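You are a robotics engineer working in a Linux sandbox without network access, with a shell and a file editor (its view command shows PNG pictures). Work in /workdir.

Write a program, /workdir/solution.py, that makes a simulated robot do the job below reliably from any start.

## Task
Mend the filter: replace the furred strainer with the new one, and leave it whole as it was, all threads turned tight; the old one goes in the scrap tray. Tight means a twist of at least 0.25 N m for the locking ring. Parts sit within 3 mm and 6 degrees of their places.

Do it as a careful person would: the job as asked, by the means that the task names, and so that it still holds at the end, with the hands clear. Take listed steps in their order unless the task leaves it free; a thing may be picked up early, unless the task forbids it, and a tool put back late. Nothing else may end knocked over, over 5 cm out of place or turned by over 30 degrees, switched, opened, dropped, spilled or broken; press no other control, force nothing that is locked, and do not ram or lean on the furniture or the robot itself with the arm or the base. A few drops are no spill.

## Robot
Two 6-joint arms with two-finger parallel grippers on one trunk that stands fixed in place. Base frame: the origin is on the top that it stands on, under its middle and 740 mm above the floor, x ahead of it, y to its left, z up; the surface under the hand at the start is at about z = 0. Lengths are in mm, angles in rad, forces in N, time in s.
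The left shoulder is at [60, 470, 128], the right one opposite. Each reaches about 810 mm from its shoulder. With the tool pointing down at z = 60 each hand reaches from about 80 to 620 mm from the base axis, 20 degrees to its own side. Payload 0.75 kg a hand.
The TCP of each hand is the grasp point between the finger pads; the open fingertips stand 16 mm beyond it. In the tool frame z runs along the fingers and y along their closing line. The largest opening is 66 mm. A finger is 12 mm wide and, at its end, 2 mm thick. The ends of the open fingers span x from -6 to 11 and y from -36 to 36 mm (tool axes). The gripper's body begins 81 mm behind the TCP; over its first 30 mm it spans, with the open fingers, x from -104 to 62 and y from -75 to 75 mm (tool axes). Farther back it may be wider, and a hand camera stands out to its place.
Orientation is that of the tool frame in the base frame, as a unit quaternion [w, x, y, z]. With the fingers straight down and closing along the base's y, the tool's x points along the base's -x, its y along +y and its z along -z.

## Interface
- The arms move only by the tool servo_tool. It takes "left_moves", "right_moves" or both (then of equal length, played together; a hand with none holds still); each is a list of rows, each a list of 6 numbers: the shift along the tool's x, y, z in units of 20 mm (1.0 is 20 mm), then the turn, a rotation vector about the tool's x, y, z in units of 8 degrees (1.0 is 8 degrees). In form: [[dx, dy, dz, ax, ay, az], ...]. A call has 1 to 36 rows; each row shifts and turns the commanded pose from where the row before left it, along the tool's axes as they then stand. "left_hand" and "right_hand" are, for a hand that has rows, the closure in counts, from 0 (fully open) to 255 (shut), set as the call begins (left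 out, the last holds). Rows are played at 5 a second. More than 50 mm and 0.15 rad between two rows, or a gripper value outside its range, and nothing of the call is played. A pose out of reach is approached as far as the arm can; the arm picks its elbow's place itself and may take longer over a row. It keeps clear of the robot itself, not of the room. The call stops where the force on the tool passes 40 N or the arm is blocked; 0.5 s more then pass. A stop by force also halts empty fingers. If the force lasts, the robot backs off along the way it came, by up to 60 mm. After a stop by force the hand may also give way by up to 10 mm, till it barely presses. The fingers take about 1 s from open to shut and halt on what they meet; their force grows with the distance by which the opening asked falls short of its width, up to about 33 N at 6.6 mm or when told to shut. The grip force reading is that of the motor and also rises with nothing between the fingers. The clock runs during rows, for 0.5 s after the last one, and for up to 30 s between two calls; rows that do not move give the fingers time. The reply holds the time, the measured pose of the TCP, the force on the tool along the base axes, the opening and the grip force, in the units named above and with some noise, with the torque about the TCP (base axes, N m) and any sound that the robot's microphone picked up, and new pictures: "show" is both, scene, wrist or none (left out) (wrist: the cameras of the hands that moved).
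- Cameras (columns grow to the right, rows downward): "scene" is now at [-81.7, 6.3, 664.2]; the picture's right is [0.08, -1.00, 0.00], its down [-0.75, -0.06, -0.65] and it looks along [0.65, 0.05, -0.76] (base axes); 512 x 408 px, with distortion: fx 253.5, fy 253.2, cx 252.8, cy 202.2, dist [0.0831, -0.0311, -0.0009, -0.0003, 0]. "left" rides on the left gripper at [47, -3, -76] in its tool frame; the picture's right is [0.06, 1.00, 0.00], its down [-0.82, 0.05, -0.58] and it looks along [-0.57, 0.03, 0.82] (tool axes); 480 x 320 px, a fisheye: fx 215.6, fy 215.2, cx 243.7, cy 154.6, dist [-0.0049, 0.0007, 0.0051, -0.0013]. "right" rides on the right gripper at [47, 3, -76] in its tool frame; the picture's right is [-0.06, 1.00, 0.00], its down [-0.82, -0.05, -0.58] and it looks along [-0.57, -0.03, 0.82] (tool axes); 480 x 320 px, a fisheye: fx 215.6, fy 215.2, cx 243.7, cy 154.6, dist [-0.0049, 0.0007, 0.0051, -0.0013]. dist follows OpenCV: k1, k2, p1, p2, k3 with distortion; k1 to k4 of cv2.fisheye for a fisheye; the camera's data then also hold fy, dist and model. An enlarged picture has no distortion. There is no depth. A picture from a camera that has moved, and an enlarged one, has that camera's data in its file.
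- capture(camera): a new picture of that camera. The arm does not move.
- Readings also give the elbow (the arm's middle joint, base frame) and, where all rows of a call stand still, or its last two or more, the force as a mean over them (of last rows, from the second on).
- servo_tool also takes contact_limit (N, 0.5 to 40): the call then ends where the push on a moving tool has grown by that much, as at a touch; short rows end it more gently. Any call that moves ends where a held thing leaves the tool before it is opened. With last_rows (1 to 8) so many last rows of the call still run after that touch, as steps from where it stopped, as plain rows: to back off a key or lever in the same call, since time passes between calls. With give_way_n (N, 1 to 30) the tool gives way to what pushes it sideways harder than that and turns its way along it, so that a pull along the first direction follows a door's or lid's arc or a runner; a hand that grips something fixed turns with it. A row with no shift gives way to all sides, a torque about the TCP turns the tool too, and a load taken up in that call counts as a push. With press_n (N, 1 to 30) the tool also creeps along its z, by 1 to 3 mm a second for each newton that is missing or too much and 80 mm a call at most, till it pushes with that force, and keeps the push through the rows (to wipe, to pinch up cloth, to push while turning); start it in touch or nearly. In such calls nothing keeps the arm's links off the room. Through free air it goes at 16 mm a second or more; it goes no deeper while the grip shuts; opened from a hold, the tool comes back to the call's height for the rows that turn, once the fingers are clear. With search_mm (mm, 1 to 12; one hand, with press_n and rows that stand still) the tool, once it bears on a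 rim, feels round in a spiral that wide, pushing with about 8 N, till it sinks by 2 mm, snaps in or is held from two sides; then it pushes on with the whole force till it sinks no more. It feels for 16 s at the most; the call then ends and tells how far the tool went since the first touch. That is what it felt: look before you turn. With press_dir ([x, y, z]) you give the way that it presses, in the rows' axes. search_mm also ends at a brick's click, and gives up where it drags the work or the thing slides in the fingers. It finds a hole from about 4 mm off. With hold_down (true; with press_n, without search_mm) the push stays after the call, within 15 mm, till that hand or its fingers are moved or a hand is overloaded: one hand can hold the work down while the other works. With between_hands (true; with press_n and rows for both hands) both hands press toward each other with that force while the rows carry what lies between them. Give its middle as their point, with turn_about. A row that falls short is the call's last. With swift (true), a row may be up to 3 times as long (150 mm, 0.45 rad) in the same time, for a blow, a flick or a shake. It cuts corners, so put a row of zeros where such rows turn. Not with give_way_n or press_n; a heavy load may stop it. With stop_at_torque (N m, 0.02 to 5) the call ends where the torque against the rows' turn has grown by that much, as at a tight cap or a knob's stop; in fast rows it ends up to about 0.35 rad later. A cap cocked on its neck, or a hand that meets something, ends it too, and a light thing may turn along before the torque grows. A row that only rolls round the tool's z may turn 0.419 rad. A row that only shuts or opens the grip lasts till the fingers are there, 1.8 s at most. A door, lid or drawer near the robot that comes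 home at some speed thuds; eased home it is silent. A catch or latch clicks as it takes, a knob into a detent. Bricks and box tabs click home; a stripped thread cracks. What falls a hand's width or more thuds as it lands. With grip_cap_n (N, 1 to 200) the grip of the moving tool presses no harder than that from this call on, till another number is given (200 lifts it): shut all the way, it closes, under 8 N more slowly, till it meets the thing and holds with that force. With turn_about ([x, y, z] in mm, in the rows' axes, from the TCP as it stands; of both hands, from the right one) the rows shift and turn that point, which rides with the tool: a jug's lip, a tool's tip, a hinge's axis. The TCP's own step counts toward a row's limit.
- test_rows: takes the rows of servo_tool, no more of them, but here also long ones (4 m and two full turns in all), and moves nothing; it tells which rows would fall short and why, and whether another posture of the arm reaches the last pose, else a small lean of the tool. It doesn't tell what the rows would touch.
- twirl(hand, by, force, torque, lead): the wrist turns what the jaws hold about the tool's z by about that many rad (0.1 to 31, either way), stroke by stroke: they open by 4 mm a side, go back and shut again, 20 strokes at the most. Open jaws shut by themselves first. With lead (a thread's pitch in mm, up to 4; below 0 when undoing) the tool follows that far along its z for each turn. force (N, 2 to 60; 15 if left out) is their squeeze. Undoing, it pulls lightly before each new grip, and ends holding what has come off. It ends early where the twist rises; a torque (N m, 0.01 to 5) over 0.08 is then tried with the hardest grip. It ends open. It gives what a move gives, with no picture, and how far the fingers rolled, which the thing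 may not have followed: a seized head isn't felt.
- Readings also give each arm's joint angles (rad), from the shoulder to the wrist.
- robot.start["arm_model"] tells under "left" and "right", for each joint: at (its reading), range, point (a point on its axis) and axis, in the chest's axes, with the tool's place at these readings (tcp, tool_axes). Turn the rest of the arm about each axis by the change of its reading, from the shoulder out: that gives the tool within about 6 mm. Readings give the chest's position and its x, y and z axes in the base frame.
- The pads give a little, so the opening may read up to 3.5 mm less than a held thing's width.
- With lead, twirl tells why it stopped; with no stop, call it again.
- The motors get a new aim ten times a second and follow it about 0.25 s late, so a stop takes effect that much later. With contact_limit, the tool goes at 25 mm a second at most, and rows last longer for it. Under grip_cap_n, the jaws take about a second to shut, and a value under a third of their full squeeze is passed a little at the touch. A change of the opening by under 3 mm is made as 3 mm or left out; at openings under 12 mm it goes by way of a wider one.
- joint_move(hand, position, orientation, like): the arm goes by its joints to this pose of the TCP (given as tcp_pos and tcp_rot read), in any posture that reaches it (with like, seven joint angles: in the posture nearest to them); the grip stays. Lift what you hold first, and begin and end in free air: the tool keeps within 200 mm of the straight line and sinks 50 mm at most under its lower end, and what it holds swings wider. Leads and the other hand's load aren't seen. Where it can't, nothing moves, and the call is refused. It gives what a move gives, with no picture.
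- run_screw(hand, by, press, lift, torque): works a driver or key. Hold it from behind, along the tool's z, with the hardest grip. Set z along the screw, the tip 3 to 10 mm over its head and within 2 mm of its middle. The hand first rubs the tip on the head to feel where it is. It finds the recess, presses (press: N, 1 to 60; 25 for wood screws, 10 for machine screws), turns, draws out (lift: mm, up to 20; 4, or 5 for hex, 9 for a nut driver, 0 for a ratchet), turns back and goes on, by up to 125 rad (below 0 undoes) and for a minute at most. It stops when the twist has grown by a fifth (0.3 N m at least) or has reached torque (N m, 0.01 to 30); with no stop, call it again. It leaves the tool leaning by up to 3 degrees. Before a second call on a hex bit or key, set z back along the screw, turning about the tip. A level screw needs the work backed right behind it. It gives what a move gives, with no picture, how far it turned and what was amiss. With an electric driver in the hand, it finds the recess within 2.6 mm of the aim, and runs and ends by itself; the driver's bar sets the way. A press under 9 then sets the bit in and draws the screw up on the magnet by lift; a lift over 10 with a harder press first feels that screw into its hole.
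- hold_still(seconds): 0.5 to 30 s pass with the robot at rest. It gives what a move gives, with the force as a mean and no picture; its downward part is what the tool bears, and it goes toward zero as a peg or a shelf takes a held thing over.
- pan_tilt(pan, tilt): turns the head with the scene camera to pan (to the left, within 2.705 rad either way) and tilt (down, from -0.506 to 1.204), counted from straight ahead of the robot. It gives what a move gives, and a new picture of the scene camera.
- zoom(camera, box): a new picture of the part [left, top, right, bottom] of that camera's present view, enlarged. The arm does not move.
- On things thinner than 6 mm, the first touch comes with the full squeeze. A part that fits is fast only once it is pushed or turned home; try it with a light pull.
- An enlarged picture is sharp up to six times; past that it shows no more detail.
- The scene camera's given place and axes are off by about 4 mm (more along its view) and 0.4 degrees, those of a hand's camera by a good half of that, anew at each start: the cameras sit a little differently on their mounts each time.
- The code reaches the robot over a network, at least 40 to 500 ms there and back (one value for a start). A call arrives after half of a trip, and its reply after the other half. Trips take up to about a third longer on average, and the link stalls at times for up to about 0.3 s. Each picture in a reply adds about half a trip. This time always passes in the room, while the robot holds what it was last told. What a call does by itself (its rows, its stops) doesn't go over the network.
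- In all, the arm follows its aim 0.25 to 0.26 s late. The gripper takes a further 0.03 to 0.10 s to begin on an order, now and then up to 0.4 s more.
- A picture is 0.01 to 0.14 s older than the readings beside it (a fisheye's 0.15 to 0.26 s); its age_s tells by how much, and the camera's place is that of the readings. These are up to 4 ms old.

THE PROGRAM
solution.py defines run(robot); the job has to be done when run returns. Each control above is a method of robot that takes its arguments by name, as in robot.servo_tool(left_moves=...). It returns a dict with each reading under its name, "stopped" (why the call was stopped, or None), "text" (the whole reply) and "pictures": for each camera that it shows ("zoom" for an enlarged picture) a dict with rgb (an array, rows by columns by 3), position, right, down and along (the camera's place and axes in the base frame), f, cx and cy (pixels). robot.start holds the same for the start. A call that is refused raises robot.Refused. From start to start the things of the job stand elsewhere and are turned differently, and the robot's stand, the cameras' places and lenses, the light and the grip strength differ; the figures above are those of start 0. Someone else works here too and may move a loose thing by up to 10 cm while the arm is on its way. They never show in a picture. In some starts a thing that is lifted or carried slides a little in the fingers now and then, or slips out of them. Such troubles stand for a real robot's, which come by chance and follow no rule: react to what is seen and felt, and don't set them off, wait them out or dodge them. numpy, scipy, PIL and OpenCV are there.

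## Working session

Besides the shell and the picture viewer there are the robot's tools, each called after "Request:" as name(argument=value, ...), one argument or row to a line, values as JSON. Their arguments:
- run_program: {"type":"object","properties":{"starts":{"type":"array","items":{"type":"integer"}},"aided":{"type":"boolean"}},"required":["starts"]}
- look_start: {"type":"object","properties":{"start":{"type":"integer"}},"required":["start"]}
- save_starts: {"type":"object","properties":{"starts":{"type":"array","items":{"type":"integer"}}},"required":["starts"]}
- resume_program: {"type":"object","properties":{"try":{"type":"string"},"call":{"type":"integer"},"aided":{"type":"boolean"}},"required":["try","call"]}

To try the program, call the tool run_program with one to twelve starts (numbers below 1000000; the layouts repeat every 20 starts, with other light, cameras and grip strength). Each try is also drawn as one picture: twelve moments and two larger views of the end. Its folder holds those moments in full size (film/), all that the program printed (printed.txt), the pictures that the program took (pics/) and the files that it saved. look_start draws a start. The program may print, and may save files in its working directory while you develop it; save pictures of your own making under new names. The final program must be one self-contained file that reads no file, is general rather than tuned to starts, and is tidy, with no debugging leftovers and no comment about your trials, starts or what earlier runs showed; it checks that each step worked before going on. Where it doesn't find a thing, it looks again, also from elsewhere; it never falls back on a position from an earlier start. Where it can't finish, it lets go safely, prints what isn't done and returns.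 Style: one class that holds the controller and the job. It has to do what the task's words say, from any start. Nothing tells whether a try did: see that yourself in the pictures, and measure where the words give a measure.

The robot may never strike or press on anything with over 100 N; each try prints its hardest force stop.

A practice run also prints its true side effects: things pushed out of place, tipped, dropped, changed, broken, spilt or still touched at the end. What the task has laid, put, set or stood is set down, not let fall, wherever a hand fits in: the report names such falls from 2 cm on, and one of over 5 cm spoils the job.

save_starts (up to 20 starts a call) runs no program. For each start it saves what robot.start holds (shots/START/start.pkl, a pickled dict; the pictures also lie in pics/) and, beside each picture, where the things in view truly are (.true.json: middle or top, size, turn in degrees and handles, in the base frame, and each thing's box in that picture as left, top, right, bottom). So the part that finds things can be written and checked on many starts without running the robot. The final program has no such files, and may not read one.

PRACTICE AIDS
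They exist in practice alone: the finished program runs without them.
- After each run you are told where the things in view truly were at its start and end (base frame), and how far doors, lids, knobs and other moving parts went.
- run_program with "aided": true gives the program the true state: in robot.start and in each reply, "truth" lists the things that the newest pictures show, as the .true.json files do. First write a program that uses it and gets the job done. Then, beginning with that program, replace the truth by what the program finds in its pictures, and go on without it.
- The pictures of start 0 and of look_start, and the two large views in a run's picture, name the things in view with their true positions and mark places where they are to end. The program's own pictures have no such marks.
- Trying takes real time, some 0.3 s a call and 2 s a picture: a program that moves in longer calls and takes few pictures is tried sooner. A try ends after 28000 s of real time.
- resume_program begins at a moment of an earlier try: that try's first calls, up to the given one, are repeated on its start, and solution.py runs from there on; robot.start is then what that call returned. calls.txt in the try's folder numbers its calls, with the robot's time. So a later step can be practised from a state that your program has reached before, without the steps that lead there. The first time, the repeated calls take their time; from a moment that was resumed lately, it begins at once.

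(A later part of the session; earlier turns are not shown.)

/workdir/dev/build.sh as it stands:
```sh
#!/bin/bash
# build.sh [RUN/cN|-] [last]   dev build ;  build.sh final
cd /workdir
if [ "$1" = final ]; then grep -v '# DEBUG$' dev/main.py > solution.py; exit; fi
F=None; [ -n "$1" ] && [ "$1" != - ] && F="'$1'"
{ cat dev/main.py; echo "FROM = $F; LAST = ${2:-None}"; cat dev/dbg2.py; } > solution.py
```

```bash
cd /workdir && sed -n 420,700p dev/main.py
```

```text
                self.aim[hand] = self.joints(hand) - self.belief[SLOT[hand]]
                self.way[hand] = np.zeros(6)
                self.doubt[hand][:, 0, 0] += 1e-2 ** 2
                return stopped
        return None

    def follow(self, hand, path, free=True, **options):
        """Lead the joints through the path, aiming ahead of each by what its friction holds back."""
        lag, offset, begin = self.lag[hand], self.belief[SLOT[hand]], self.joints(hand)
        q, aim, aims, driven = begin, self.aim[hand], [], np.zeros(6, bool)
        for goal in path:
            going = np.abs(goal - q) > 5e-4
            self.way[hand] = np.where(going, np.sign(goal - q), self.way[hand])
            q = np.where(going, goal, q)
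            aim = np.where(going, q - offset + lag[:, 0] + self.way[hand] * lag[:, 1], aim)
            aims.append(aim)
            driven |= going
        stopped = self.send(hand, self.rows_to(hand, aims), **options)
        if stopped and not options:
            raise RuntimeError("the %s arm was stopped: %s" % (hand, stopped))
        if free and not stopped:
            self.learn_lag(hand, driven, np.abs(q - begin)[:5].max())
        return stopped

    def learn_lag(self, hand, driven, distance):
        """A Kalman step on each driven joint's sag and friction, from how far it trails its aim."""
        lag, trail = self.lag[hand], self.aim[hand] - self.joints(hand) + self.belief[SLOT[hand]]
        drift = 2e-3 + 0.02 * distance
        for j in np.flatnonzero(driven):
            doubt = self.doubt[hand][j] + variances(drift, 30 * drift * FRICTION_LAG[j])
            h = np.array([1, self.way[hand][j]])
            gain = doubt @ h / (h @ doubt @ h + 1e-3 ** 2)
            lag[j] += gain * (trail[j] - h @ lag[j])
            lag[j, 1] = np.clip(lag[j, 1], 0.3 * FRICTION_LAG[j], 2.0 * FRICTION_LAG[j])
            self.doubt[hand][j] = doubt - np.outer(gain, h @ doubt)

    def go(self, hand, *goals, step=25.0, **options):
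        """Move the tool along straight lines through the poses."""
        q, path = self.joints(hand), []
        pose = self.forward(hand, q)[0]
        for goal in goals:
            span = gap(pose, goal)
            n = 1 + int(max(np.linalg.norm(span[:3]) / step, np.linalg.norm(span[3:]) / 0.1))
            for t in np.arange(1, n + 1) / n:
                q = self.backward(hand, frame(pose[:3, 3] + t * span[:3], turn(t * span[3:]) @ pose[:3, :3]), q)
                path.append(q)
            pose = goal
        return self.follow(hand, path, **options)

    def travel(self, hand, place, height=TRAVEL_HEIGHT):
        """Go to the place from above, crossing the table no lower than the height."""
        here = self.point(hand)
        height = max(height, place[2])
        rise = [frame(UP * (height - here[2])) @ self.pose(hand)] if here[2] < height - 8 else []
        across = np.linspace(np.r_[here[:2], max(height, here[2])], np.r_[place[:2], height],
                             2 + int(np.linalg.norm(place[:2] - here[:2]) / 74))[1:]
        down = [place] if height > place[2] else []
        self.go(hand, *rise, *(self.station(hand, p) for p in [*across, *down]))

    def settle(self, hand, place, within, swing=0.0):
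        """Bring the guided point to rest at the place."""
        goal = self.station(hand, place, swing)
        for _ in range(8):
            q, miss = self.joints(hand), place - self.point(hand)
            pose, jacobian = self.forward(hand, q)
            lean = np.linalg.norm(gap(pose, goal)[3:])
            if np.linalg.norm(miss * [1, 1, 0.5]) < within and lean < 0.02:
                break
            if np.linalg.norm(self.force(hand)) > 22:
                raise RuntimeError("something is in the way of the %s hand" % hand)
            if lean < 0.015:
                lever = jacobian[:3, :3] + np.cross(jacobian[3:, :3].T, self.point(hand) - pose[:3, 3]).T
                q[:3] += lever.T @ np.linalg.solve(lever @ lever.T + np.eye(3) * 300, miss)
                self.follow(hand, [q])
            else:
                self.go(hand, goal)
        self.debug("settle", _, place - self.point(hand))  # DEBUG

    def lower(self, hand, place, step=2.5):
        """Go down toward the place, step by step, until something bears the hand. Returns the height."""
        free_force = self.force(hand)[2]
        for z in np.arange(self.point(hand)[2] - step, place[2] - step / 2, -step):
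            self.go(hand, self.station(hand, np.r_[place[:2], z]))
            force = self.force(hand)
            self.debug("lower", z, self.point(hand) - np.r_[place[:2], z], force)  # DEBUG
            if force[2] > max(free_force, 1.0) + 4.5 or np.linalg.norm(force) > 22:
                break
            free_force += 0.3 * min(force[2] - free_force, 1.0)
        return self.point(hand)[2]

    def relax(self, hand):
        """Aim where the joints are, so that the hand neither presses nor springs back."""
        self.way[hand] = np.zeros(6)
        self.send(hand, self.rows_to(hand, [self.joints(hand) - self.belief[SLOT[hand]] + self.lag[hand][:, 0]]))

    def jaws(self, hand, shut):
        self.send(hand, [[0.0] * 6], **{hand + "_hand": 255 if shut else 0})
        return self.reading[hand + "_opening"]

    def rest(self, hand):
        """Take the hand out of the way, to its own side."""
        x, y, _ = self.arm[hand]["point"][0]
        self.guide[hand] = grip_frame(0.35)
        self.travel(hand, np.array([x + 256, y - 45 * np.sign(y), 240]))

    def use(self, hand):
        """Make room for this hand at the filter, and calibrate it there the first time."""
        if self.active not in (None, hand):
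            self.rest(self.active)
        self.active = hand
        if hand not in self.registered:
            self.view_head(hand, 100, 210)
            self.view_head(hand, 60, 170)
            self.registered.add(hand)

    # ---- vision ----

    def head(self, z=0.0):
        return np.r_[self.belief[SLOT["head"]][:2], z]

    def camera(self, name):
        return camera_pose(self.lens[name]) if name == "scene" else self.pose(name) @ self.mount[name]

    def enlarge(self, camera, points):
        """An enlarged picture of points that are given in the camera's axes."""
        lens = self.lens[camera]
        size = np.array(lens["rgb"].shape[1::-1])
        pixels = project(lens, points)
        low = np.clip(pixels.min(0) - 6, 0, size - 30)
        high = np.clip(pixels.max(0) + 6, low + 30, size)
        return self.call("zoom", camera=camera, box=[int(v) for v in (*low, *high)])["pictures"]["zoom"]

    def blocked(self, hand, picture, by_load):
        """Where the fingers, and on request what they hold, cover the hand's picture."""
        half = [0, self.reading[hand + "_opening"] / 2, 0]
        hulls = [(FINGER_HULL + half) * [1, side, 1] for side in (1, -1)]
        if by_load and self.held[hand]:
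            hulls += [moved(self.guide[hand], hull_points([piece], 1.5)) for piece in self.shape(self.held[hand])]
        mask = np.zeros(picture["rgb"].shape[:2], np.uint8)
        for hull in hulls:
            pixels = project(picture, moved(inverse(self.mount[hand]), hull))
            cv2.fillConvexPoly(mask, cv2.convexHull(np.clip(pixels, -5e3, 5e3).astype(np.int32)), 1)
        return mask > 0

    def shape(self, name):
        """A part's shape as it is now: the ring rides on the thread, hangs on the bowl or lies around it."""
        if name == "bowl" and name in self.stack:
            return raised(RING, self.ring_height - PARTS[name].seat) + GLASS
        if name == "bowl" and name in self.held.values():
            return raised(RING, -RING_HANG) + GLASS
        return PARTS[name].shape

    def sight(self, camera, pose, shape, prior, search=0.0, is_load=False):
        """Fit a shape that is expected at the pose. Returns what fit_outline does."""
        seen = inverse(self.camera(camera)) @ pose
        picture = self.enlarge(camera, moved(seen, hull_points(shape, search + 3)))
        blocked = self.blocked(camera, picture, not is_load) if camera in HANDS else None
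        start = np.zeros(6)
        if search:
            start[:2] = scan(picture, seen, shape, (search, search), None if np.isscalar(shape[0].size) else [0.0])[:2]
        reaches = (5, 3, 1.5, 1) if np.isscalar(shape[0].size) and not is_load else (14, 8, 5, 3, 1.5, 1)
        change, covariance, share = fit_outline(picture, seen, lambda eye: outline(shape, eye), prior, reaches, blocked, start)
        self.debug("sight", camera, shape[0].tint, change * [1, 1, 1, 57, 57, 57], np.sqrt(np.diag(covariance)) * [1, 1, 1, 57, 57, 57], share, picture=picture)  # DEBUG
        return change, covariance, share

    def calibrate_mount(self, hand):
        """Find where the hand's camera sits, from the edges of the fingers."""
        half = [0, self.reading[hand + "_opening"] / 2, 0]
        rows = np.concatenate([np.stack(np.broadcast_arrays(np.linspace(a, b, 14) + half, unit(b - a), out), 1)
                               for a, b, out in np.array(FINGER_EDGES)])
        rows = np.r_[rows, rows * [1, -1, 1]]
        seen = inverse(self.mount[hand])
        picture = self.enlarge(hand, moved(seen, np.r_[rows[:, 0] + 4, rows[:, 0] - 4]))
        change, _, share = fit_outline(picture, seen, lambda eye: [("black", rows)],
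                                       variances(4, 4, 4, 0.003, 0.003, 0.003), (8, 4, 2, 1, 1))
        self.debug("mount", hand, change * [1, 1, 1, 57, 57, 57], share, picture=picture)  # DEBUG
        if share > 0.6:
            self.mount[hand] = inverse(nudged(seen, change))
        return share > 0.6

    def unsettle_head(self, shift, yaw):
        self.spread[SLOT["head"], SLOT["head"]] += variances(shift, shift, yaw)

    def look(self, hand):
        """Correct the arm's joint offsets and the head's pose from a picture of the filter."""
        shape = PLATE + [piece for name in self.stack for piece in raised(self.shape(name), PARTS[name].seat)]
        self.spread[SLOT[hand], SLOT[hand]] += np.eye(6) * 2e-3 ** 2
        for search in (0 if hand in self.registered else 60, 40):
            head = frame(self.head(), turn(UP * self.belief[-1]))
            tool, jacobian = self.forward(hand, self.joints(hand))
            jacobian[:3] += np.cross(jacobian[3:].T, head[:3, 3] - tool[:3, 3]).T
            slope = np.zeros((6, 15))
            slope[:, SLOT[hand]] = -jacobian
            slope[[0, 1, 5], SLOT["head"]] = np.eye(3)
            slope = np.kron(np.eye(2), head[:3, :3].T) @ slope
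            prior = slope @ self.spread @ slope.T + variances(0.3, 0.3, 0.3, 1e-3, 1e-3, 1e-3)
            change, covariance, share = self.sight(hand, head, shape, prior, search)
            self.debug("  surprise", change @ inverse(prior) @ change)  # DEBUG
            if share > 0.45 and change @ inverse(prior) @ change < 40:
                gain = self.spread @ slope.T @ inverse(prior)
                self.belief += gain @ change
                self.spread -= gain @ (prior - covariance) @ gain.T
                self.debug_head(hand)  # DEBUG
                return
            self.unsettle_head(20, 0.15)
        raise RuntimeError("the filter is not where it was")

    def view_head(self, hand, back, height):
        """Look at the filter from a little way off."""
        place = self.head(height) - back * np.r_[unit(self.outward(hand, self.head())), 0]
        self.travel(hand, place, height)
        self.look(hand)

    def inspect(self, hand, name, search=0.0):
        """Measure where a part stands on the table or a tray."""
        pose = frame(self.places[name])
        change, _, share = self.sight(hand, pose, self.shape(name), variances(15, 15, 2, 0.007, 0.007, 1e-3), search)
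        if share < 0.5:
            raise RuntimeError("the %s is not where it was" % name)
        self.places[name] = nudged(pose, change)[:3, 3]
        self.debug_part(name, nudged(pose, change))  # DEBUG

    def inspect_load(self, hand):
        """Measure how the part sits in the fingers."""
        name = self.held[hand]
        lever = np.eye(6)
        lever[0, 4], lever[1, 3] = -PARTS[name].grip, PARTS[name].grip
        prior = lever @ variances(1.5, 0.5, 3, 0.02, 0.06, 1e-3) @ lever.T
        change, _, share = self.sight(hand, self.pose(hand) @ self.guide[hand], self.shape(name), prior, is_load=True)
        if share > 0.4:
            self.guide[hand] = nudged(self.guide[hand], change)
        self.debug_part(name, self.pose(hand) @ self.guide[hand])  # DEBUG

    def overview(self):
        corners = [[x, y, z] for x in WORKSPACE[:, 0] for y in WORKSPACE[:, 1] for z in (0, 80)]
        return self.enlarge("scene", moved(inverse(self.camera("scene")), corners))

    def locate(self, name, shape, picture=None):
        """Find a thing anywhere on the table with the scene camera. Returns its x, y and yaw."""
        for _ in range(2):
            picture = picture or self.overview()
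            middle = frame(np.r_[WORKSPACE.mean(0), 0])
            yaws = None if np.isscalar(shape[0].size) else np.arange(0, np.pi, 0.2)
            pose = nudged(middle, scan(picture, inverse(self.camera("scene")) @ middle, shape, np.ptp(WORKSPACE, axis=0) / 2, yaws))
            change, _, share = self.sight("scene", pose, shape, variances(15, 15, 4, 0.007, 0.007, 0.2))
            if share > 0.5:
                pose = nudged(pose, change)
                self.debug_part(name, pose)  # DEBUG
                return np.r_[pose[:2, 3], np.arctan2(pose[1, 0], pose[0, 0])]
            picture = None
        raise RuntimeError("the %s is not to be seen" % name)

    def free_spot(self, hand, picture):
        """A place on the bare table where the hand can stand a part without touching anything."""
        cells = np.stack(np.meshgrid(*(np.arange(low - 60, high + 60, 5.0) for low, high in WORKSPACE.T)), -1)
        pixels = project(picture, moved(inverse(self.camera("scene")), np.dstack([cells, cells[..., 0] * 0])))
        colours = cv2.blur(sample(log_colours(picture), pixels), (3, 3))
        colours -= np.median(colours, axis=(0, 1))
        light = colours.mean(2, keepdims=True)
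        bare = (np.abs(colours - light).max(2) < 0.05) & (np.abs(light[..., 0]) < 0.6) & in_view(picture, pixels)
        room = 5 * cv2.distanceTransform(np.pad(bare, 1).astype(np.uint8), cv2.DIST_L2, 5)[1:-1, 1:-1]
        tall = [self.head(), *self.places.values(), *self.spots.values()]
        apart = np.min([np.linalg.norm(cells - place[:2], axis=2) for place in tall], axis=0)
        reach = np.linalg.norm(self.outward(hand, cells), axis=2)
        along = np.clip((cells * unit(self.outward(hand, cells))).sum(2), 0, None)
        from_mast = np.linalg.norm(cells - along[..., None] * unit(self.outward(hand, cells)), axis=2)
        margin = np.min([room - 45, apart - 145, from_mast - 130, reach - 260, 540 - reach, 440 - cells[..., 0]], axis=0)
        score = np.minimum(margin, 30) - 0.03 * np.linalg.norm(cells - self.head()[:2], axis=2)
        best = np.unravel_index(score.argmax(), score.shape)
        self.debug("spot", hand, cells[best], margin[best], picture=dict(rgb=np.dstack([bare * 120, (margin > 0) * 255, (score > score.max() - .01) * 255]).astype(np.uint8)))  # DEBUG
        if room[best] < 35:
            raise RuntimeError("there is no room on the table")
        return np.r_[cells[best], 0]

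    # ---- the job ----

    def survey(self):
        """Clear the view, find the things and share the work between the hands."""
        for hand in HANDS:
            self.rest(hand)
            for lean in (0.0, 0.2, -0.2):
```

```bash
cd /workdir && sed -n 700,952p dev/main.py; cat dev/dbg2.py
```

```text
            for lean in (0.0, 0.2, -0.2):
                self.go(hand, self.pose(hand) @ self.guide[hand] @ inverse(grip_frame(lean)))
                self.guide[hand] = grip_frame(lean)
                if self.calibrate_mount(hand):
                    break
            self.guide[hand] = grip_frame(0.35)
        self.lens["scene"] = self.call("pan_tilt", pan=0.0, tilt=1.0)["pictures"]["scene"]
        picture = self.overview()
        self.belief[SLOT["head"]] = self.locate("filter", PLATE, picture)
        self.places["scrap tray"] = np.r_[self.locate("scrap tray", SCRAP_TRAY, picture)[:2], 4]
        self.places["new strainer"] = np.r_[self.locate("new strainer", PARTS["new strainer"].shape, picture)[:2], 4]
        self.user = {"bowl": self.nearest_hand(self.head()), "cap": self.nearest_hand(self.head()),
                     "old strainer": self.nearest_hand(self.head(), self.places["scrap tray"]),
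                     "new strainer": self.nearest_hand(self.head(), self.places["new strainer"])}
        for name in ("bowl", "cap"):
            self.spots[name] = self.free_spot(self.user[name], picture)

    def ring_place(self):
        return self.head(self.ring_height + RING_GRIP)

    def swing(self, hand, start, end, step=0.1, **options):
        """Carry the hand round the filter's axis; a gripped ring rises or sinks along its thread."""
        climb = 0 if options.get("free", True) else PITCH / (2 * np.pi)
        angles = np.linspace(start, end, 2 + int(abs(end - start) / step))[1:]
        heights = np.clip(self.ring_height + climb * (angles - start), RING_TIGHT, RING_FREE)
        self.ring_height = heights[-1]
        return self.go(hand, *(self.station(hand, self.head(z + RING_GRIP), a) for z, a in zip(heights, angles)), **options)

    def swing_range(self, hand):
        """The swings between which the wrist keeps clear of the camera's mast."""
        angles = np.linspace(-RING_SWING, RING_SWING, 19)
        wrists = np.array([moved(self.station(hand, self.ring_place(), a), -200 * UP) for a in angles])
        angles = angles[(np.linalg.norm(wrists[:, :2], axis=1) > 135) | (np.abs(angles) < 0.35)]
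        return angles[0], angles[-1]

    def reach_for_ring(self, hand):
        """Straddle the bowl, calibrate over the whole swing and come down to the ring."""
        self.use(hand)
        self.guide[hand] = grip_frame(RING_LEAN)
        self.view_head(hand, 50, 170)
        self.go(hand, self.station(hand, self.head(140)), self.station(hand, self.head(95)))
        low, high = self.swing_range(hand)
        for start, end in ((0, low), (low, high), (high, 0)):
            self.go(hand, *(self.station(hand, self.head(95), a) for a in np.linspace(start, end, 7)[1:]))
            self.look(hand)
        self.settle(hand, self.head(85), 1.5)
        self.go(hand, self.station(hand, self.ring_place()), step=8)
        return low, high

    def grip_ring(self, hand, start, end):
        """Swing the open fingers to the start of a stroke and shut them on the ring."""
        self.swing(hand, start, end)
        self.look(hand)
        self.settle(hand, self.ring_place(), 1.2, end)
        if abs(self.jaws(hand, True) - RING_WIDTH) > 2.5:
            raise RuntimeError("the fingers missed the ring")
        self.unsettle_head(1.0, 0.01)

    def leave_ring(self, hand, angle):
        self.swing(hand, angle, 0)
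        self.go(hand, self.station(hand, self.head(100)))

    def ring_pose(self, hand):
        """Where the ring is seen to be, in the head's axes."""
        self.look(hand)
        change, _, share = self.sight(hand, frame(self.head(self.ring_height)), RING, variances(0.7, 0.7, 4, 0.02, 0.02, 1e-3))
        self.debug_part("ring", nudged(frame(self.head(self.ring_height)), change))  # DEBUG
        if share < 0.4:
            raise RuntimeError("the ring is not to be seen")
        return nudged(frame(UP * self.ring_height), change)

    def twist(self, hand):
        """The torque about the filter's axis that resists tightening."""
        lever = (self.pose(hand)[:3, 3] - self.head()) / 1000
        return self.reading[hand + "_moment"][2] + np.cross(lever, self.force(hand))[2]

    def unscrew(self):
        hand = self.user["bowl"]
        low, high = self.reach_for_ring(hand)
        angle, turns = 0.0, (RING_FREE - self.ring_height) / PITCH + 0.4
        for _ in range(int(np.ceil(turns * 2 * np.pi / (high - low)))):
            self.grip_ring(hand, angle, low)
            self.swing(hand, low, high, free=False)
            self.debug_stroke(hand)  # DEBUG
            self.jaws(hand, False)
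            angle = high
        self.leave_ring(hand, angle)
        self.ring_height = min(self.ring_pose(hand)[2, 3], RING_FREE)
        if self.ring_height < RING_FREE - 2:
            raise RuntimeError("the ring is still on its thread")
        self.ring_height = RING_FREE

    def tighten(self):
        hand = self.user["bowl"]
        low, high = self.reach_for_ring(hand)
        angle, running, twist = 0.0, [], 0.0
        for _ in range(int(5 * 2 * np.pi / (high - low))):
            self.grip_ring(hand, angle, high)
            angle, twist = self.tightening_stroke(hand, high, low, running)
            self.debug_stroke(hand)  # DEBUG
            self.relax(hand)
            self.jaws(hand, False)
            if twist >= TWIST_ENOUGH:
                break
        self.unsettle_head(3.0, 0.1)
        self.leave_ring(hand, angle)
        self.ring_height = self.ring_pose(hand)[2, 3]
        if twist < TWIST_ENOUGH or self.ring_height > RING_TIGHT + 2:
            raise RuntimeError("the ring is not tight")

    def tightening_stroke(self, hand, angle, end, running):
        """Turn the gripped ring, feeling for its stop. Returns the swing and the twist beyond that of free running."""
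        twist, past_stop = 0.0, 0.0
        while angle > end + 1e-6 and twist < TWIST_AIM and past_stop < 0.35:
            far = self.ring_height > RING_TIGHT + 1.2
            step = min(0.05 if twist > 0.15 else 0.6 if far else 0.12, angle - end)
            self.swing(hand, angle, angle - step, free=False)
            angle -= step
            twist = self.twist(hand) - np.median(running or [0.1])
            if twist > 0.15:
                readings = [self.twist(hand)] + [self.call("hold_still", seconds=0.5) and self.twist(hand) for _ in range(2)]
                twist = np.mean(readings) - np.median(running or [0.1])
            if twist > 0.2:
                past_stop += min(step, 0.05)
            else:
                running.append(self.twist(hand))
            self.debug("twist", angle, self.ring_height, self.twist(hand), twist, self.force(hand))  # DEBUG
        return angle, twist

    def whereabouts(self, hand, name, search=0.0):
        """Look at a part and return where its foot is."""
        if name in self.stack:
            self.look(hand)
            return self.head(PARTS[name].seat)
        self.inspect(hand, name, search)
        return self.places[name]

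    def take(self, hand, name, goal):
        """Grip a part, lift it clear and check that it came."""
        part, fitted = PARTS[name], name in self.stack
        foot = self.head(part.seat) if fitted else self.places[name]
        top = max(piece.high for piece in part.shape)
        self.guide[hand] = grip_frame(self.lean_for(hand, max(TRAVEL_HEIGHT, self.carrying_height(name) + part.grip), foot, goal))
        self.travel(hand, foot + UP * (top + 30) - 20 * np.r_[unit(self.outward(hand, foot)), 0])
        foot = self.whereabouts(hand, name, 25)
        self.go(hand, self.station(hand, foot + UP * (top + 20)))
        self.go(hand, self.station(hand, foot + UP * (part.grip + 8)), step=12)
        foot = self.whereabouts(hand, name)
        self.settle(hand, foot + UP * part.grip, 1.0)
        opening = self.jaws(hand, True)
        self.debug("take", name, opening, self.force(hand))  # DEBUG
        if abs(opening - part.width) > 2.5:
            raise RuntimeError("the fingers missed the %s" % name)
        x, _, z = moved(inverse(self.pose(hand) @ self.guide[hand]), foot)
        self.guide[hand] = self.guide[hand] @ frame([x, 0, z])
        for rise in (3, 7, 12):
            self.go(hand, self.station(hand, foot + UP * rise), free=False)
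            self.debug("lift", rise, self.point(hand) - foot, self.force(hand))  # DEBUG
            if self.force(hand)[2] < -11:
                self.go(hand, self.station(hand, foot), free=False)
                raise RuntimeError("the %s is stuck" % name)
        self.held[hand] = name
        self.places.pop(name, None)
        if fitted:
            self.stack.remove(name)
            self.unsettle_head(0.5, 0.005)
        self.go(hand, self.station(hand, np.r_[foot[:2], self.carrying_height(name)]), step=12)

    def carrying_height(self, name):
        return max(PARTS[name].entry + 16, 115)

    def let_go(self, hand):
        """Open the fingers round the standing part and draw them up past its top."""
        part = PARTS[self.held[hand]]
        foot = self.point(hand)
        self.relax(hand)
        self.jaws(hand, False)
        self.held[hand] = None
        self.guide[hand] = frame(GRIP_POINT, self.guide[hand][:3, :3])
        top = max(piece.high for piece in part.shape)
        self.go(hand, self.station(hand, foot + UP * (top + 25)), step=12)
        return foot

    def set_down(self, hand, place):
        name = self.held[hand]
        self.travel(hand, place + UP * 35, self.carrying_height(name))
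        self.inspect_load(hand)
        self.go(hand, self.station(hand, place + UP * 18), step=8)
        self.go(hand, self.station(hand, place + UP * 9), step=5)
        if self.lower(hand, place - UP * 12) > place[2] + 8:
            raise RuntimeError("something is under the %s" % name)
        self.places[name] = self.let_go(hand)
        self.inspect(hand, name, 12)

    def remove(self, name):
        """Take a part off the filter and stand it aside; the old strainer goes into the scrap tray."""
        hand = self.user[name]
        self.use(hand)
        goal = self.spots.get(name, self.places["scrap tray"])
        if not self.held[hand]:
            self.take(hand, name, goal)
        if name not in self.spots:
            self.travel(hand, goal + UP * self.carrying_height(name), 0)
            goal[:2] = self.locate("scrap tray", SCRAP_TRAY)[:2]
        self.set_down(hand, goal)

    def install(self, name):
        """Fetch a part and lower it onto the filter."""
        hand, part = self.user[name], PARTS[name]
        self.use(hand)
        if not self.held[hand]:
            self.take(hand, name, self.head())
        outward = np.r_[unit(self.outward(hand, self.head())), 0]
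        for shift in (0, 1.5, -1.5):
            self.travel(hand, self.head(part.entry + 25), self.carrying_height(name))
            self.look(hand)
            self.inspect_load(hand)
            seat = self.head(part.seat) + shift * outward
            self.go(hand, self.station(hand, np.r_[seat[:2], part.entry + 12]), step=6)
            self.settle(hand, np.r_[seat[:2], part.entry + 6], 0.8)
            if self.lower(hand, seat - UP * 8) < part.seat + 3.5:
                break
        else:
            raise RuntimeError("the %s does not go on" % name)
        self.let_go(hand)
        self.stack.append(name)
        self.unsettle_head(0.5, 0.005)
        self.look(hand)
        pose = frame(self.head(part.seat))
        change, _, share = self.sight(hand, pose, self.shape(name), variances(1, 1, 4, 0.03, 0.03, 1e-3))
        self.debug_part(name, nudged(pose, change))  # DEBUG
        if share < 0.4 or abs(change[2]) > 3 or tilt_of(nudged(pose, change)) > 0.1:
            raise RuntimeError("the %s is not seated" % name)

    def steps(self):
        return [("find the things", self.survey),
                ("unscrew the ring", self.unscrew),
                ("take off the bowl", lambda: self.remove("bowl")),
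                ("take off the cap", lambda: self.remove("cap")),
                ("scrap the old strainer", lambda: self.remove("old strainer")),
                ("fit the new strainer", lambda: self.install("new strainer")),
                ("fit the cap", lambda: self.install("cap")),
                ("fit the bowl", lambda: self.install("bowl")),
                ("tighten the ring", self.tighten),
                ("clear the hands", lambda: self.rest(self.active))]

    def run(self):
        for label, step in self.steps():
            step()


def run(robot):
    FilterChange(robot).run()

import pickle, os, time, traceback
np.set_printoptions(precision=2, suppress=True, linewidth=200)
TN = {'filter': 'inlet filter head', 'bowl': 'filter bowl', 'cap': 'centring cap', 'old strainer': 'furred strainer', 'ring': 'locking ring'}
class D(FilterChange):
    ncall = 0; npic = 0; truth = {}
    def debug(self, *a, picture=None):
        tag = ''
        if picture is not None:
            I = cv2.resize(picture['rgb'][:, :, ::-1], None, fx=1.5, fy=1.5, interpolation=cv2.INTER_CUBIC)
            for m, t in picture.get('marks', []):
                for q in t: cv2.circle(I, tuple(int(x) for x in (q * 1.5 + .25).round()), 2, (0, 255, 0), -1)
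                for q in m: cv2.circle(I, tuple(int(x) for x in (q * 1.5 + .25).round()), 1, (0, 0, 255), -1)
            os.makedirs('dbg', exist_ok=True); self.npic += 1
            tag = 'dbg/%03d_%d.jpg' % (self.ncall, self.npic); cv2.imwrite(tag, I, [1, 88])
        print('[%d]' % self.ncall, *[round(float(x), 2) if isinstance(x, (float, np.floating)) else x for x in a], tag, flush=True)
    def sight(self, camera, pose, shape, prior, *a, **k):
        self.keep = dict(camera=camera, pose=pose, cam=self.camera(camera), shape=[tuple(p) for p in shape], prior=prior, a=a, k=k)
        r = super().sight(camera, pose, shape, prior, *a, **k)
        pic = {x: v for x, v in self.lastzoom.items() if x != 'marks'}
        os.makedirs('sights', exist_ok=True)
        pickle.dump(dict(self.keep, picture=pic, result=r, truth=dict(self.truth), blocked=np.packbits(self.blocked(camera, pic, not k.get('is_load'))) if camera in HANDS else None), open('sights/%03d.pkl' % self.ncall, 'wb'))
        return r
    def debug_head(self, hand):
        t = self.truth.get(TN['filter'])
        e = (self.head()[:2] - t['centre'][:2], round((np.degrees(self.belief[-1]) - t['yaw'] + 90) % 180 - 90, 1)) if t else ''
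        print('      head', self.head()[:2], 'yaw %.1f' % np.degrees(self.belief[-1]), 'err', *e, 'off', self.belief[SLOT[hand]] * 1e3)
    def debug_part(self, name, pose):
        t = self.truth.get(TN.get(name, name)); e = ()
        if t:
            h = t['size'][2] / 2; e = ('err', moved(pose, UP * h) - t['centre'], 'true tilt', t['tilt'])
        print('      part', name, pose[:3, 3], 'tilt', np.degrees(pose[:2, 2]), *e)
    def debug_stroke(self, hand):
        t = self.truth.get(TN['ring']); u = self.truth.get(TN['filter'])
        print('[%d] stroke' % self.ncall, 'ring %.1f' % self.ring_height, 'p', self.point(hand) - self.ring_place(), 'F', self.force(hand), 'tw %.2f' % self.twist(hand), self.reading[hand + '_opening'],
              *(('T ring', t['yaw'], t['foot_top_z'][0], 'head', u['centre'][:2], u['yaw']) if t and u else ()))
    def call(self, name, **k):
        r = super().call(name, **k); self.ncall += 1
        if name == 'zoom': self.lastzoom = r['pictures']['zoom']
        for t in r.get('truth') or []: self.truth[t['name']] = t
        if r.get('stopped'): print('[%d] STOPPED' % self.ncall, name, r['stopped'])
        extra = [l for l in r['text'].split('\n') if l and not l.startswith(('clock', 'left', 'right', 'chest', 'head pan', 'taken')) and 'f, cx and cy' not in l]
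        if extra: print('[%d] TEXT' % self.ncall, name, extra)
        return r
    def checkpoint(self, name):
        pickle.dump({k: v for k, v in self.__dict__.items() if k != 'robot'}, open(name + '.pkl', 'wb'))
        print('CHECKPOINT', name, 'call', self.ncall, 'clock', self.reading.get('clock'), 'real %.0f' % (time.time() - T0), flush=True)
    @classmethod
    def restore(cls, robot, path):
        s = cls.__new__(cls); s.__dict__.update(pickle.load(open('/workdir/runs/' + path + '.pkl', 'rb'))); s.robot = robot
        return s
    @classmethod
    def fresh(cls, robot):
        s = cls(robot); s.truth = {t['name']: t for t in robot.start.get('truth', [])}
        return s
    def steps(self):
        def wrap(i, label, f):
            def g():
                self.checkpoint('c%d' % i); print('=====', label); return f()
            return label, g
        return [wrap(i, l, f) for i, (l, f) in enumerate(super().steps())][self.first:self.last]
T0 = time.time()
def run(robot):
    d = D.restore(robot, FROM) if FROM else D.fresh(robot)
    d.first = int(FROM[-1]) if FROM else 0; d.last = LAST
    d.run()
```

```bash
cd /workdir && dev/build.sh -
```

```text
(no output)
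```

Request:
run_program(
  starts=[6,0],
  aided=true,
)

```text
start 6: the program crashed; ended at 406 s after 260 calls; force stops 0; side effects: wf new is still touched; picture: runs/017_start6/film.png
truly, at the start (base frame, mm): inlet filter head middle [272.0, -14.0, 36.0], turned -104.0 degrees; new strainer middle [252.0, 274.0, 43.0], turned -99.0 degrees; centring cap middle [272.0, -14.0, 136.0], turned -104.0 degrees; filter bowl middle [272.0, -14.0, 103.0], turned -104.0 degrees; locking ring middle [272.0, -14.0, 54.0], turned -104.0 degrees; furred strainer middle [272.0, -14.0, 97.0], turned -104.0 degrees; scrap top [337.0, -236.0, 4.0], turned -90.0 degrees; scrap tray middle [337.0, -236.0, 13.0], turned -90.0 degrees; cartridge tray middle [320.0, 319.0, 7.0], turned -99.0 degrees; filter leaflet middle [610.0, 48.0, 133.0], turned -90.0 degrees
truly, at the end (base frame, mm): inlet filter head middle [270.0, -25.0, 36.0], turned -106.0 degrees; new strainer middle [272.0, -21.0, 110.0], turned -120.0 degrees; centring cap middle [349.0, -411.0, 8.0], turned -155.0 degrees; filter bowl middle [182.0, -163.0, 49.0], turned -100.0 degrees; locking ring middle [181.0, -164.0, 10.0], turned 58.0 degrees; furred strainer middle [347.0, -240.0, 43.0], turned -130.0 degrees; scrap top [337.0, -236.0, 4.0], turned -90.0 degrees; scrap tray middle [337.0, -236.0, 13.0], turned -90.0 degrees; filter leaflet middle [610.0, 48.0, 133.0], turned -90.0 degrees; cartridge tray middle [320.0, 319.0, 7.0], turned -99.0 degrees
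 lower 67.23 [-1.42 -0.92 -0.83] [-0.6 -3.1  2.5] 
[235] lower 64.73 [-1.36 -0.83  1.37] [-1.1 -2.   2.8] 
[236] lower 62.23 [-1.07 -1.38  3.57] [-1.9 -2.5  7.2] 
[238] sight left blue [-0.78 -0.14  4.14 -0.23  0.37 -0.11] [0.14 0.13 0.39 0.43 0.38 0.17] 0.91 dbg/238_48.jpg
[238]   surprise 5.13 
      head [274.72 -19.55] yaw 72.8 err [4.72 5.45] -1.2 off [  6.16   0.69 -19.54 -16.19   9.55 -19.64]
[239] sight left white [ 3.33 -0.36  0.06 -0.39 -2.84 -0.  ] [0.36 0.22 0.69 0.39 0.86 0.06] 0.95 dbg/239_49.jpg
      part new strainer [280.66 -15.33  87.96] tilt [-0.93  1.52] err [4.03 3.71 3.94] true tilt 3
[242] settle 2 [-0.21 -0.42  0.34] 
[243] lower 74.16 [-1.58  2.27 -0.01] [ 1.7 -6.7  0.3] 
[244] lower 71.66 [0.11 0.31 1.01] [ 2.  -5.7  1.4] 
[245] lower 69.16 [-0.98 -0.73 -0.92] [-1.3  0.2  0.7] 
[246] lower 66.66 [-1.08 -0.83  0.86] [ 0.2 -4.5  0. ] 
[247] lower 64.16 [-0.88 -1.    1.47] [ 0.3 -5.6  1.5] 
[248] lower 61.66 [-0.34 -2.14 -0.03] [-2.7  0.4  6.1] 
[250] sight left blue [ 0.08 -0.15  1.29 -0.04  0.09  0.02] [0.13 0.13 0.4  0.39 0.37 0.15] 0.89 dbg/250_50.jpg
[250]   surprise 1.25 
      head [274.89 -19.59] yaw 72.8 err [4.89 5.41] -1.2 off [  6.47   3.28 -19.93 -16.55   9.01 -20.08]
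[251] sight left white [-1.36 -0.26  0.07 -0.29  1.2   0.  ] [0.32 0.22 0.68 0.38 0.84 0.06] 0.95 dbg/251_51.jpg
      part new strainer [276.42 -15.29  86.59] tilt [ 0.7  -1.86] err [3.89 2.45 2.57] true tilt 2
[257] settle 5 [-0.64 -0.2  -0.27] 
[258] lower 74.77 [ 1.49 -0.44 -1.81] [0.6 1.9 5.1] 
[259] lower 72.27 [ 1.49 -0.44  0.69] [0.9 0.7 4.5] 
[260] lower 69.77 [ 1.38 -0.43  3.19] [0.4 1.1 8.2] 
Traceback (most recent call last):
  File "solution.py", line 1019, in run
    d.run()
    ~~~~~^^
  File "solution.py", line 948, in run
    step()
    ~~~~^^
  File "solution.py", line 1012, in g
    self.checkpoint('c%d' % i); print('=====', label); return f()
                                                              ~^^
  File "solution.py", line 940, in <lambda>
    ("fit the new strainer", lambda: self.install("new strainer")),
                                     ~~~~~~~~~~~~^^^^^^^^^^^^^^^^
  File "solution.py", line 923, in install
    raise RuntimeError("the %s does not go on" % name)
RuntimeError: the new strainer does not go on

start 0: the program crashed; ended at 417 s after 227 calls; force stops 0; side effects: wf new is still touched; picture: runs/017_start0/film.png
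truly, at the start (base frame, mm): inlet filter head middle [314.0, -22.0, 36.0], turned -52.0 degrees; new strainer middle [278.0, 219.0, 43.0], turned -78.0 degrees; centring cap middle [314.0, -22.0, 136.0], turned -52.0 degrees; filter bowl middle [314.0, -22.0, 103.0], turned -52.0 degrees; locking ring middle [314.0, -22.0, 54.0], turned -52.0 degrees; furred strainer middle [314.0, -22.0, 97.0], turned -52.0 degrees; scrap top [329.0, -214.0, 4.0], turned -96.0 degrees; scrap tray middle [329.0, -214.0, 13.0], turned -96.0 degrees; cartridge tray middle [325.0, 285.0, 7.0], turned -78.0 degrees; filter leaflet middle [605.0, 40.0, 133.0], turned -90.0 degrees
truly, at the end (base frame, mm): inlet filter head middle [310.0, -31.0, 36.0], turned -54.0 degrees; new strainer middle [311.0, -32.0, 98.0], turned -92.0 degrees; centring cap middle [349.0, -386.0, 8.0], turned -99.0 degrees; filter bowl middle [147.0, -71.0, 49.0], turned -36.0 degrees; locking ring middle [148.0, -71.0, 10.0], turned 121.0 degrees; furred strainer middle [332.0, -216.0, 43.0], turned -72.0 degrees; scrap top [329.0, -214.0, 4.0], turned -96.0 degrees; scrap tray middle [329.0, -214.0, 13.0], turned -96.0 degrees; filter leaflet middle [605.0, 40.0, 133.0], turned -90.0 degrees; cartridge tray middle [325.0, 285.0, 7.0], turned -78.0 degrees
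er 71.97 [ 1.7  -2.79  3.32] [ 1.  -0.2  4.7] 
[207] lower 69.47 [ 1.67 -2.68  5.81] [ 2.7 -3.6 10.5] 
[209] sight left blue [ 0.06 -0.06  1.27  0.01 -0.    0.03] [0.48 0.17 0.55 0.52 0.31 0.19] 0.78 dbg/209_47.jpg
[209]   surprise 0.88 
      head [317.31 -32.31] yaw 125.6 err [ 7.31 -1.31] -0.4 off [-16.67   1.29 -15.19   8.35  35.19 -40.32]
[210] sight left white [-2.31 -0.06  0.22 -0.06  2.05  0.  ] [0.32 0.25 0.64 0.39 0.92 0.06] 0.76 dbg/210_48.jpg
      part new strainer [312.92 -27.19  87.2 ] tilt [ 1.5  -3.02] err [3.94 0.75 4.13] true tilt 4
[212] settle 1 [0.09 0.5  0.08] 
[213] lower 74.42 [ 0.32  0.31 -0.04] [ 3.8 -6.1 -0.6] 
[214] lower 71.92 [0.02 0.31 2.56] [ 2.4 -6.1  0.5] 
[215] lower 69.42 [ 1.9  -3.76  4.41] [ 1.2 -3.6  8.5] 
[217] sight left blue [ 0.46  0.53 -0.12  0.   -0.09  0.01] [0.47 0.15 0.48 0.51 0.31 0.18] 0.97 dbg/217_49.jpg
[217]   surprise 0.3 
      head [317.48 -32.46] yaw 125.6 err [ 7.48 -1.46] -0.4 off [-17.89   1.35 -15.31   8.79  33.68 -42.24]
[218] sight left white [-2.78 -0.11  0.26 -0.1   2.55  0.  ] [0.33 0.29 0.6  0.44 0.95 0.06] 0.74 dbg/218_50.jpg
      part new strainer [314.53 -27.96  92.16] tilt [ 1.7  -2.78] err [3.68 1.15 4.1 ] true tilt 4
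[220] settle 1 [-0.06  0.    1.2 ] 
[221] lower 73.3 [-0.7  -0.73 -0.14] [ 2.6 -6.4  0.5] 
[222] lower 70.8 [-1.39 -0.51  0.76] [-2.7  2.4  3.5] 
[223] lower 68.3 [-1.68 -0.26 -2.83] [-0.7 -0.8  1.5] 
[224] lower 65.8 [-1.61  0.17 -1.24] [ 0.3 -5.8 -0.9] 
[225] lower 63.3 [-1.44 -0.4   1.65] [ 2.1 -5.6  1.1] 
[226] lower 60.8 [-1.12 -0.94  1.32] [-3.8  1.7  5.1] 
[227] lower 58.3 [-1.   -1.    3.82] [-4.7  6.   6.5] 
Traceback (most recent call last):
  File "solution.py", line 1019, in run
    d.run()
    ~~~~~^^
  File "solution.py", line 948, in run
    step()
    ~~~~^^
  File "solution.py", line 1012, in g
    self.checkpoint('c%d' % i); print('=====', label); return f()
                                                              ~^^
  File "solution.py", line 940, in <lambda>
    ("fit the new strainer", lambda: self.install("new strainer")),
                                     ~~~~~~~~~~~~^^^^^^^^^^^^^^^^
  File "solution.py", line 923, in install
    raise RuntimeError("the %s does not go on" % name)
RuntimeError: the new strainer does not go on
```

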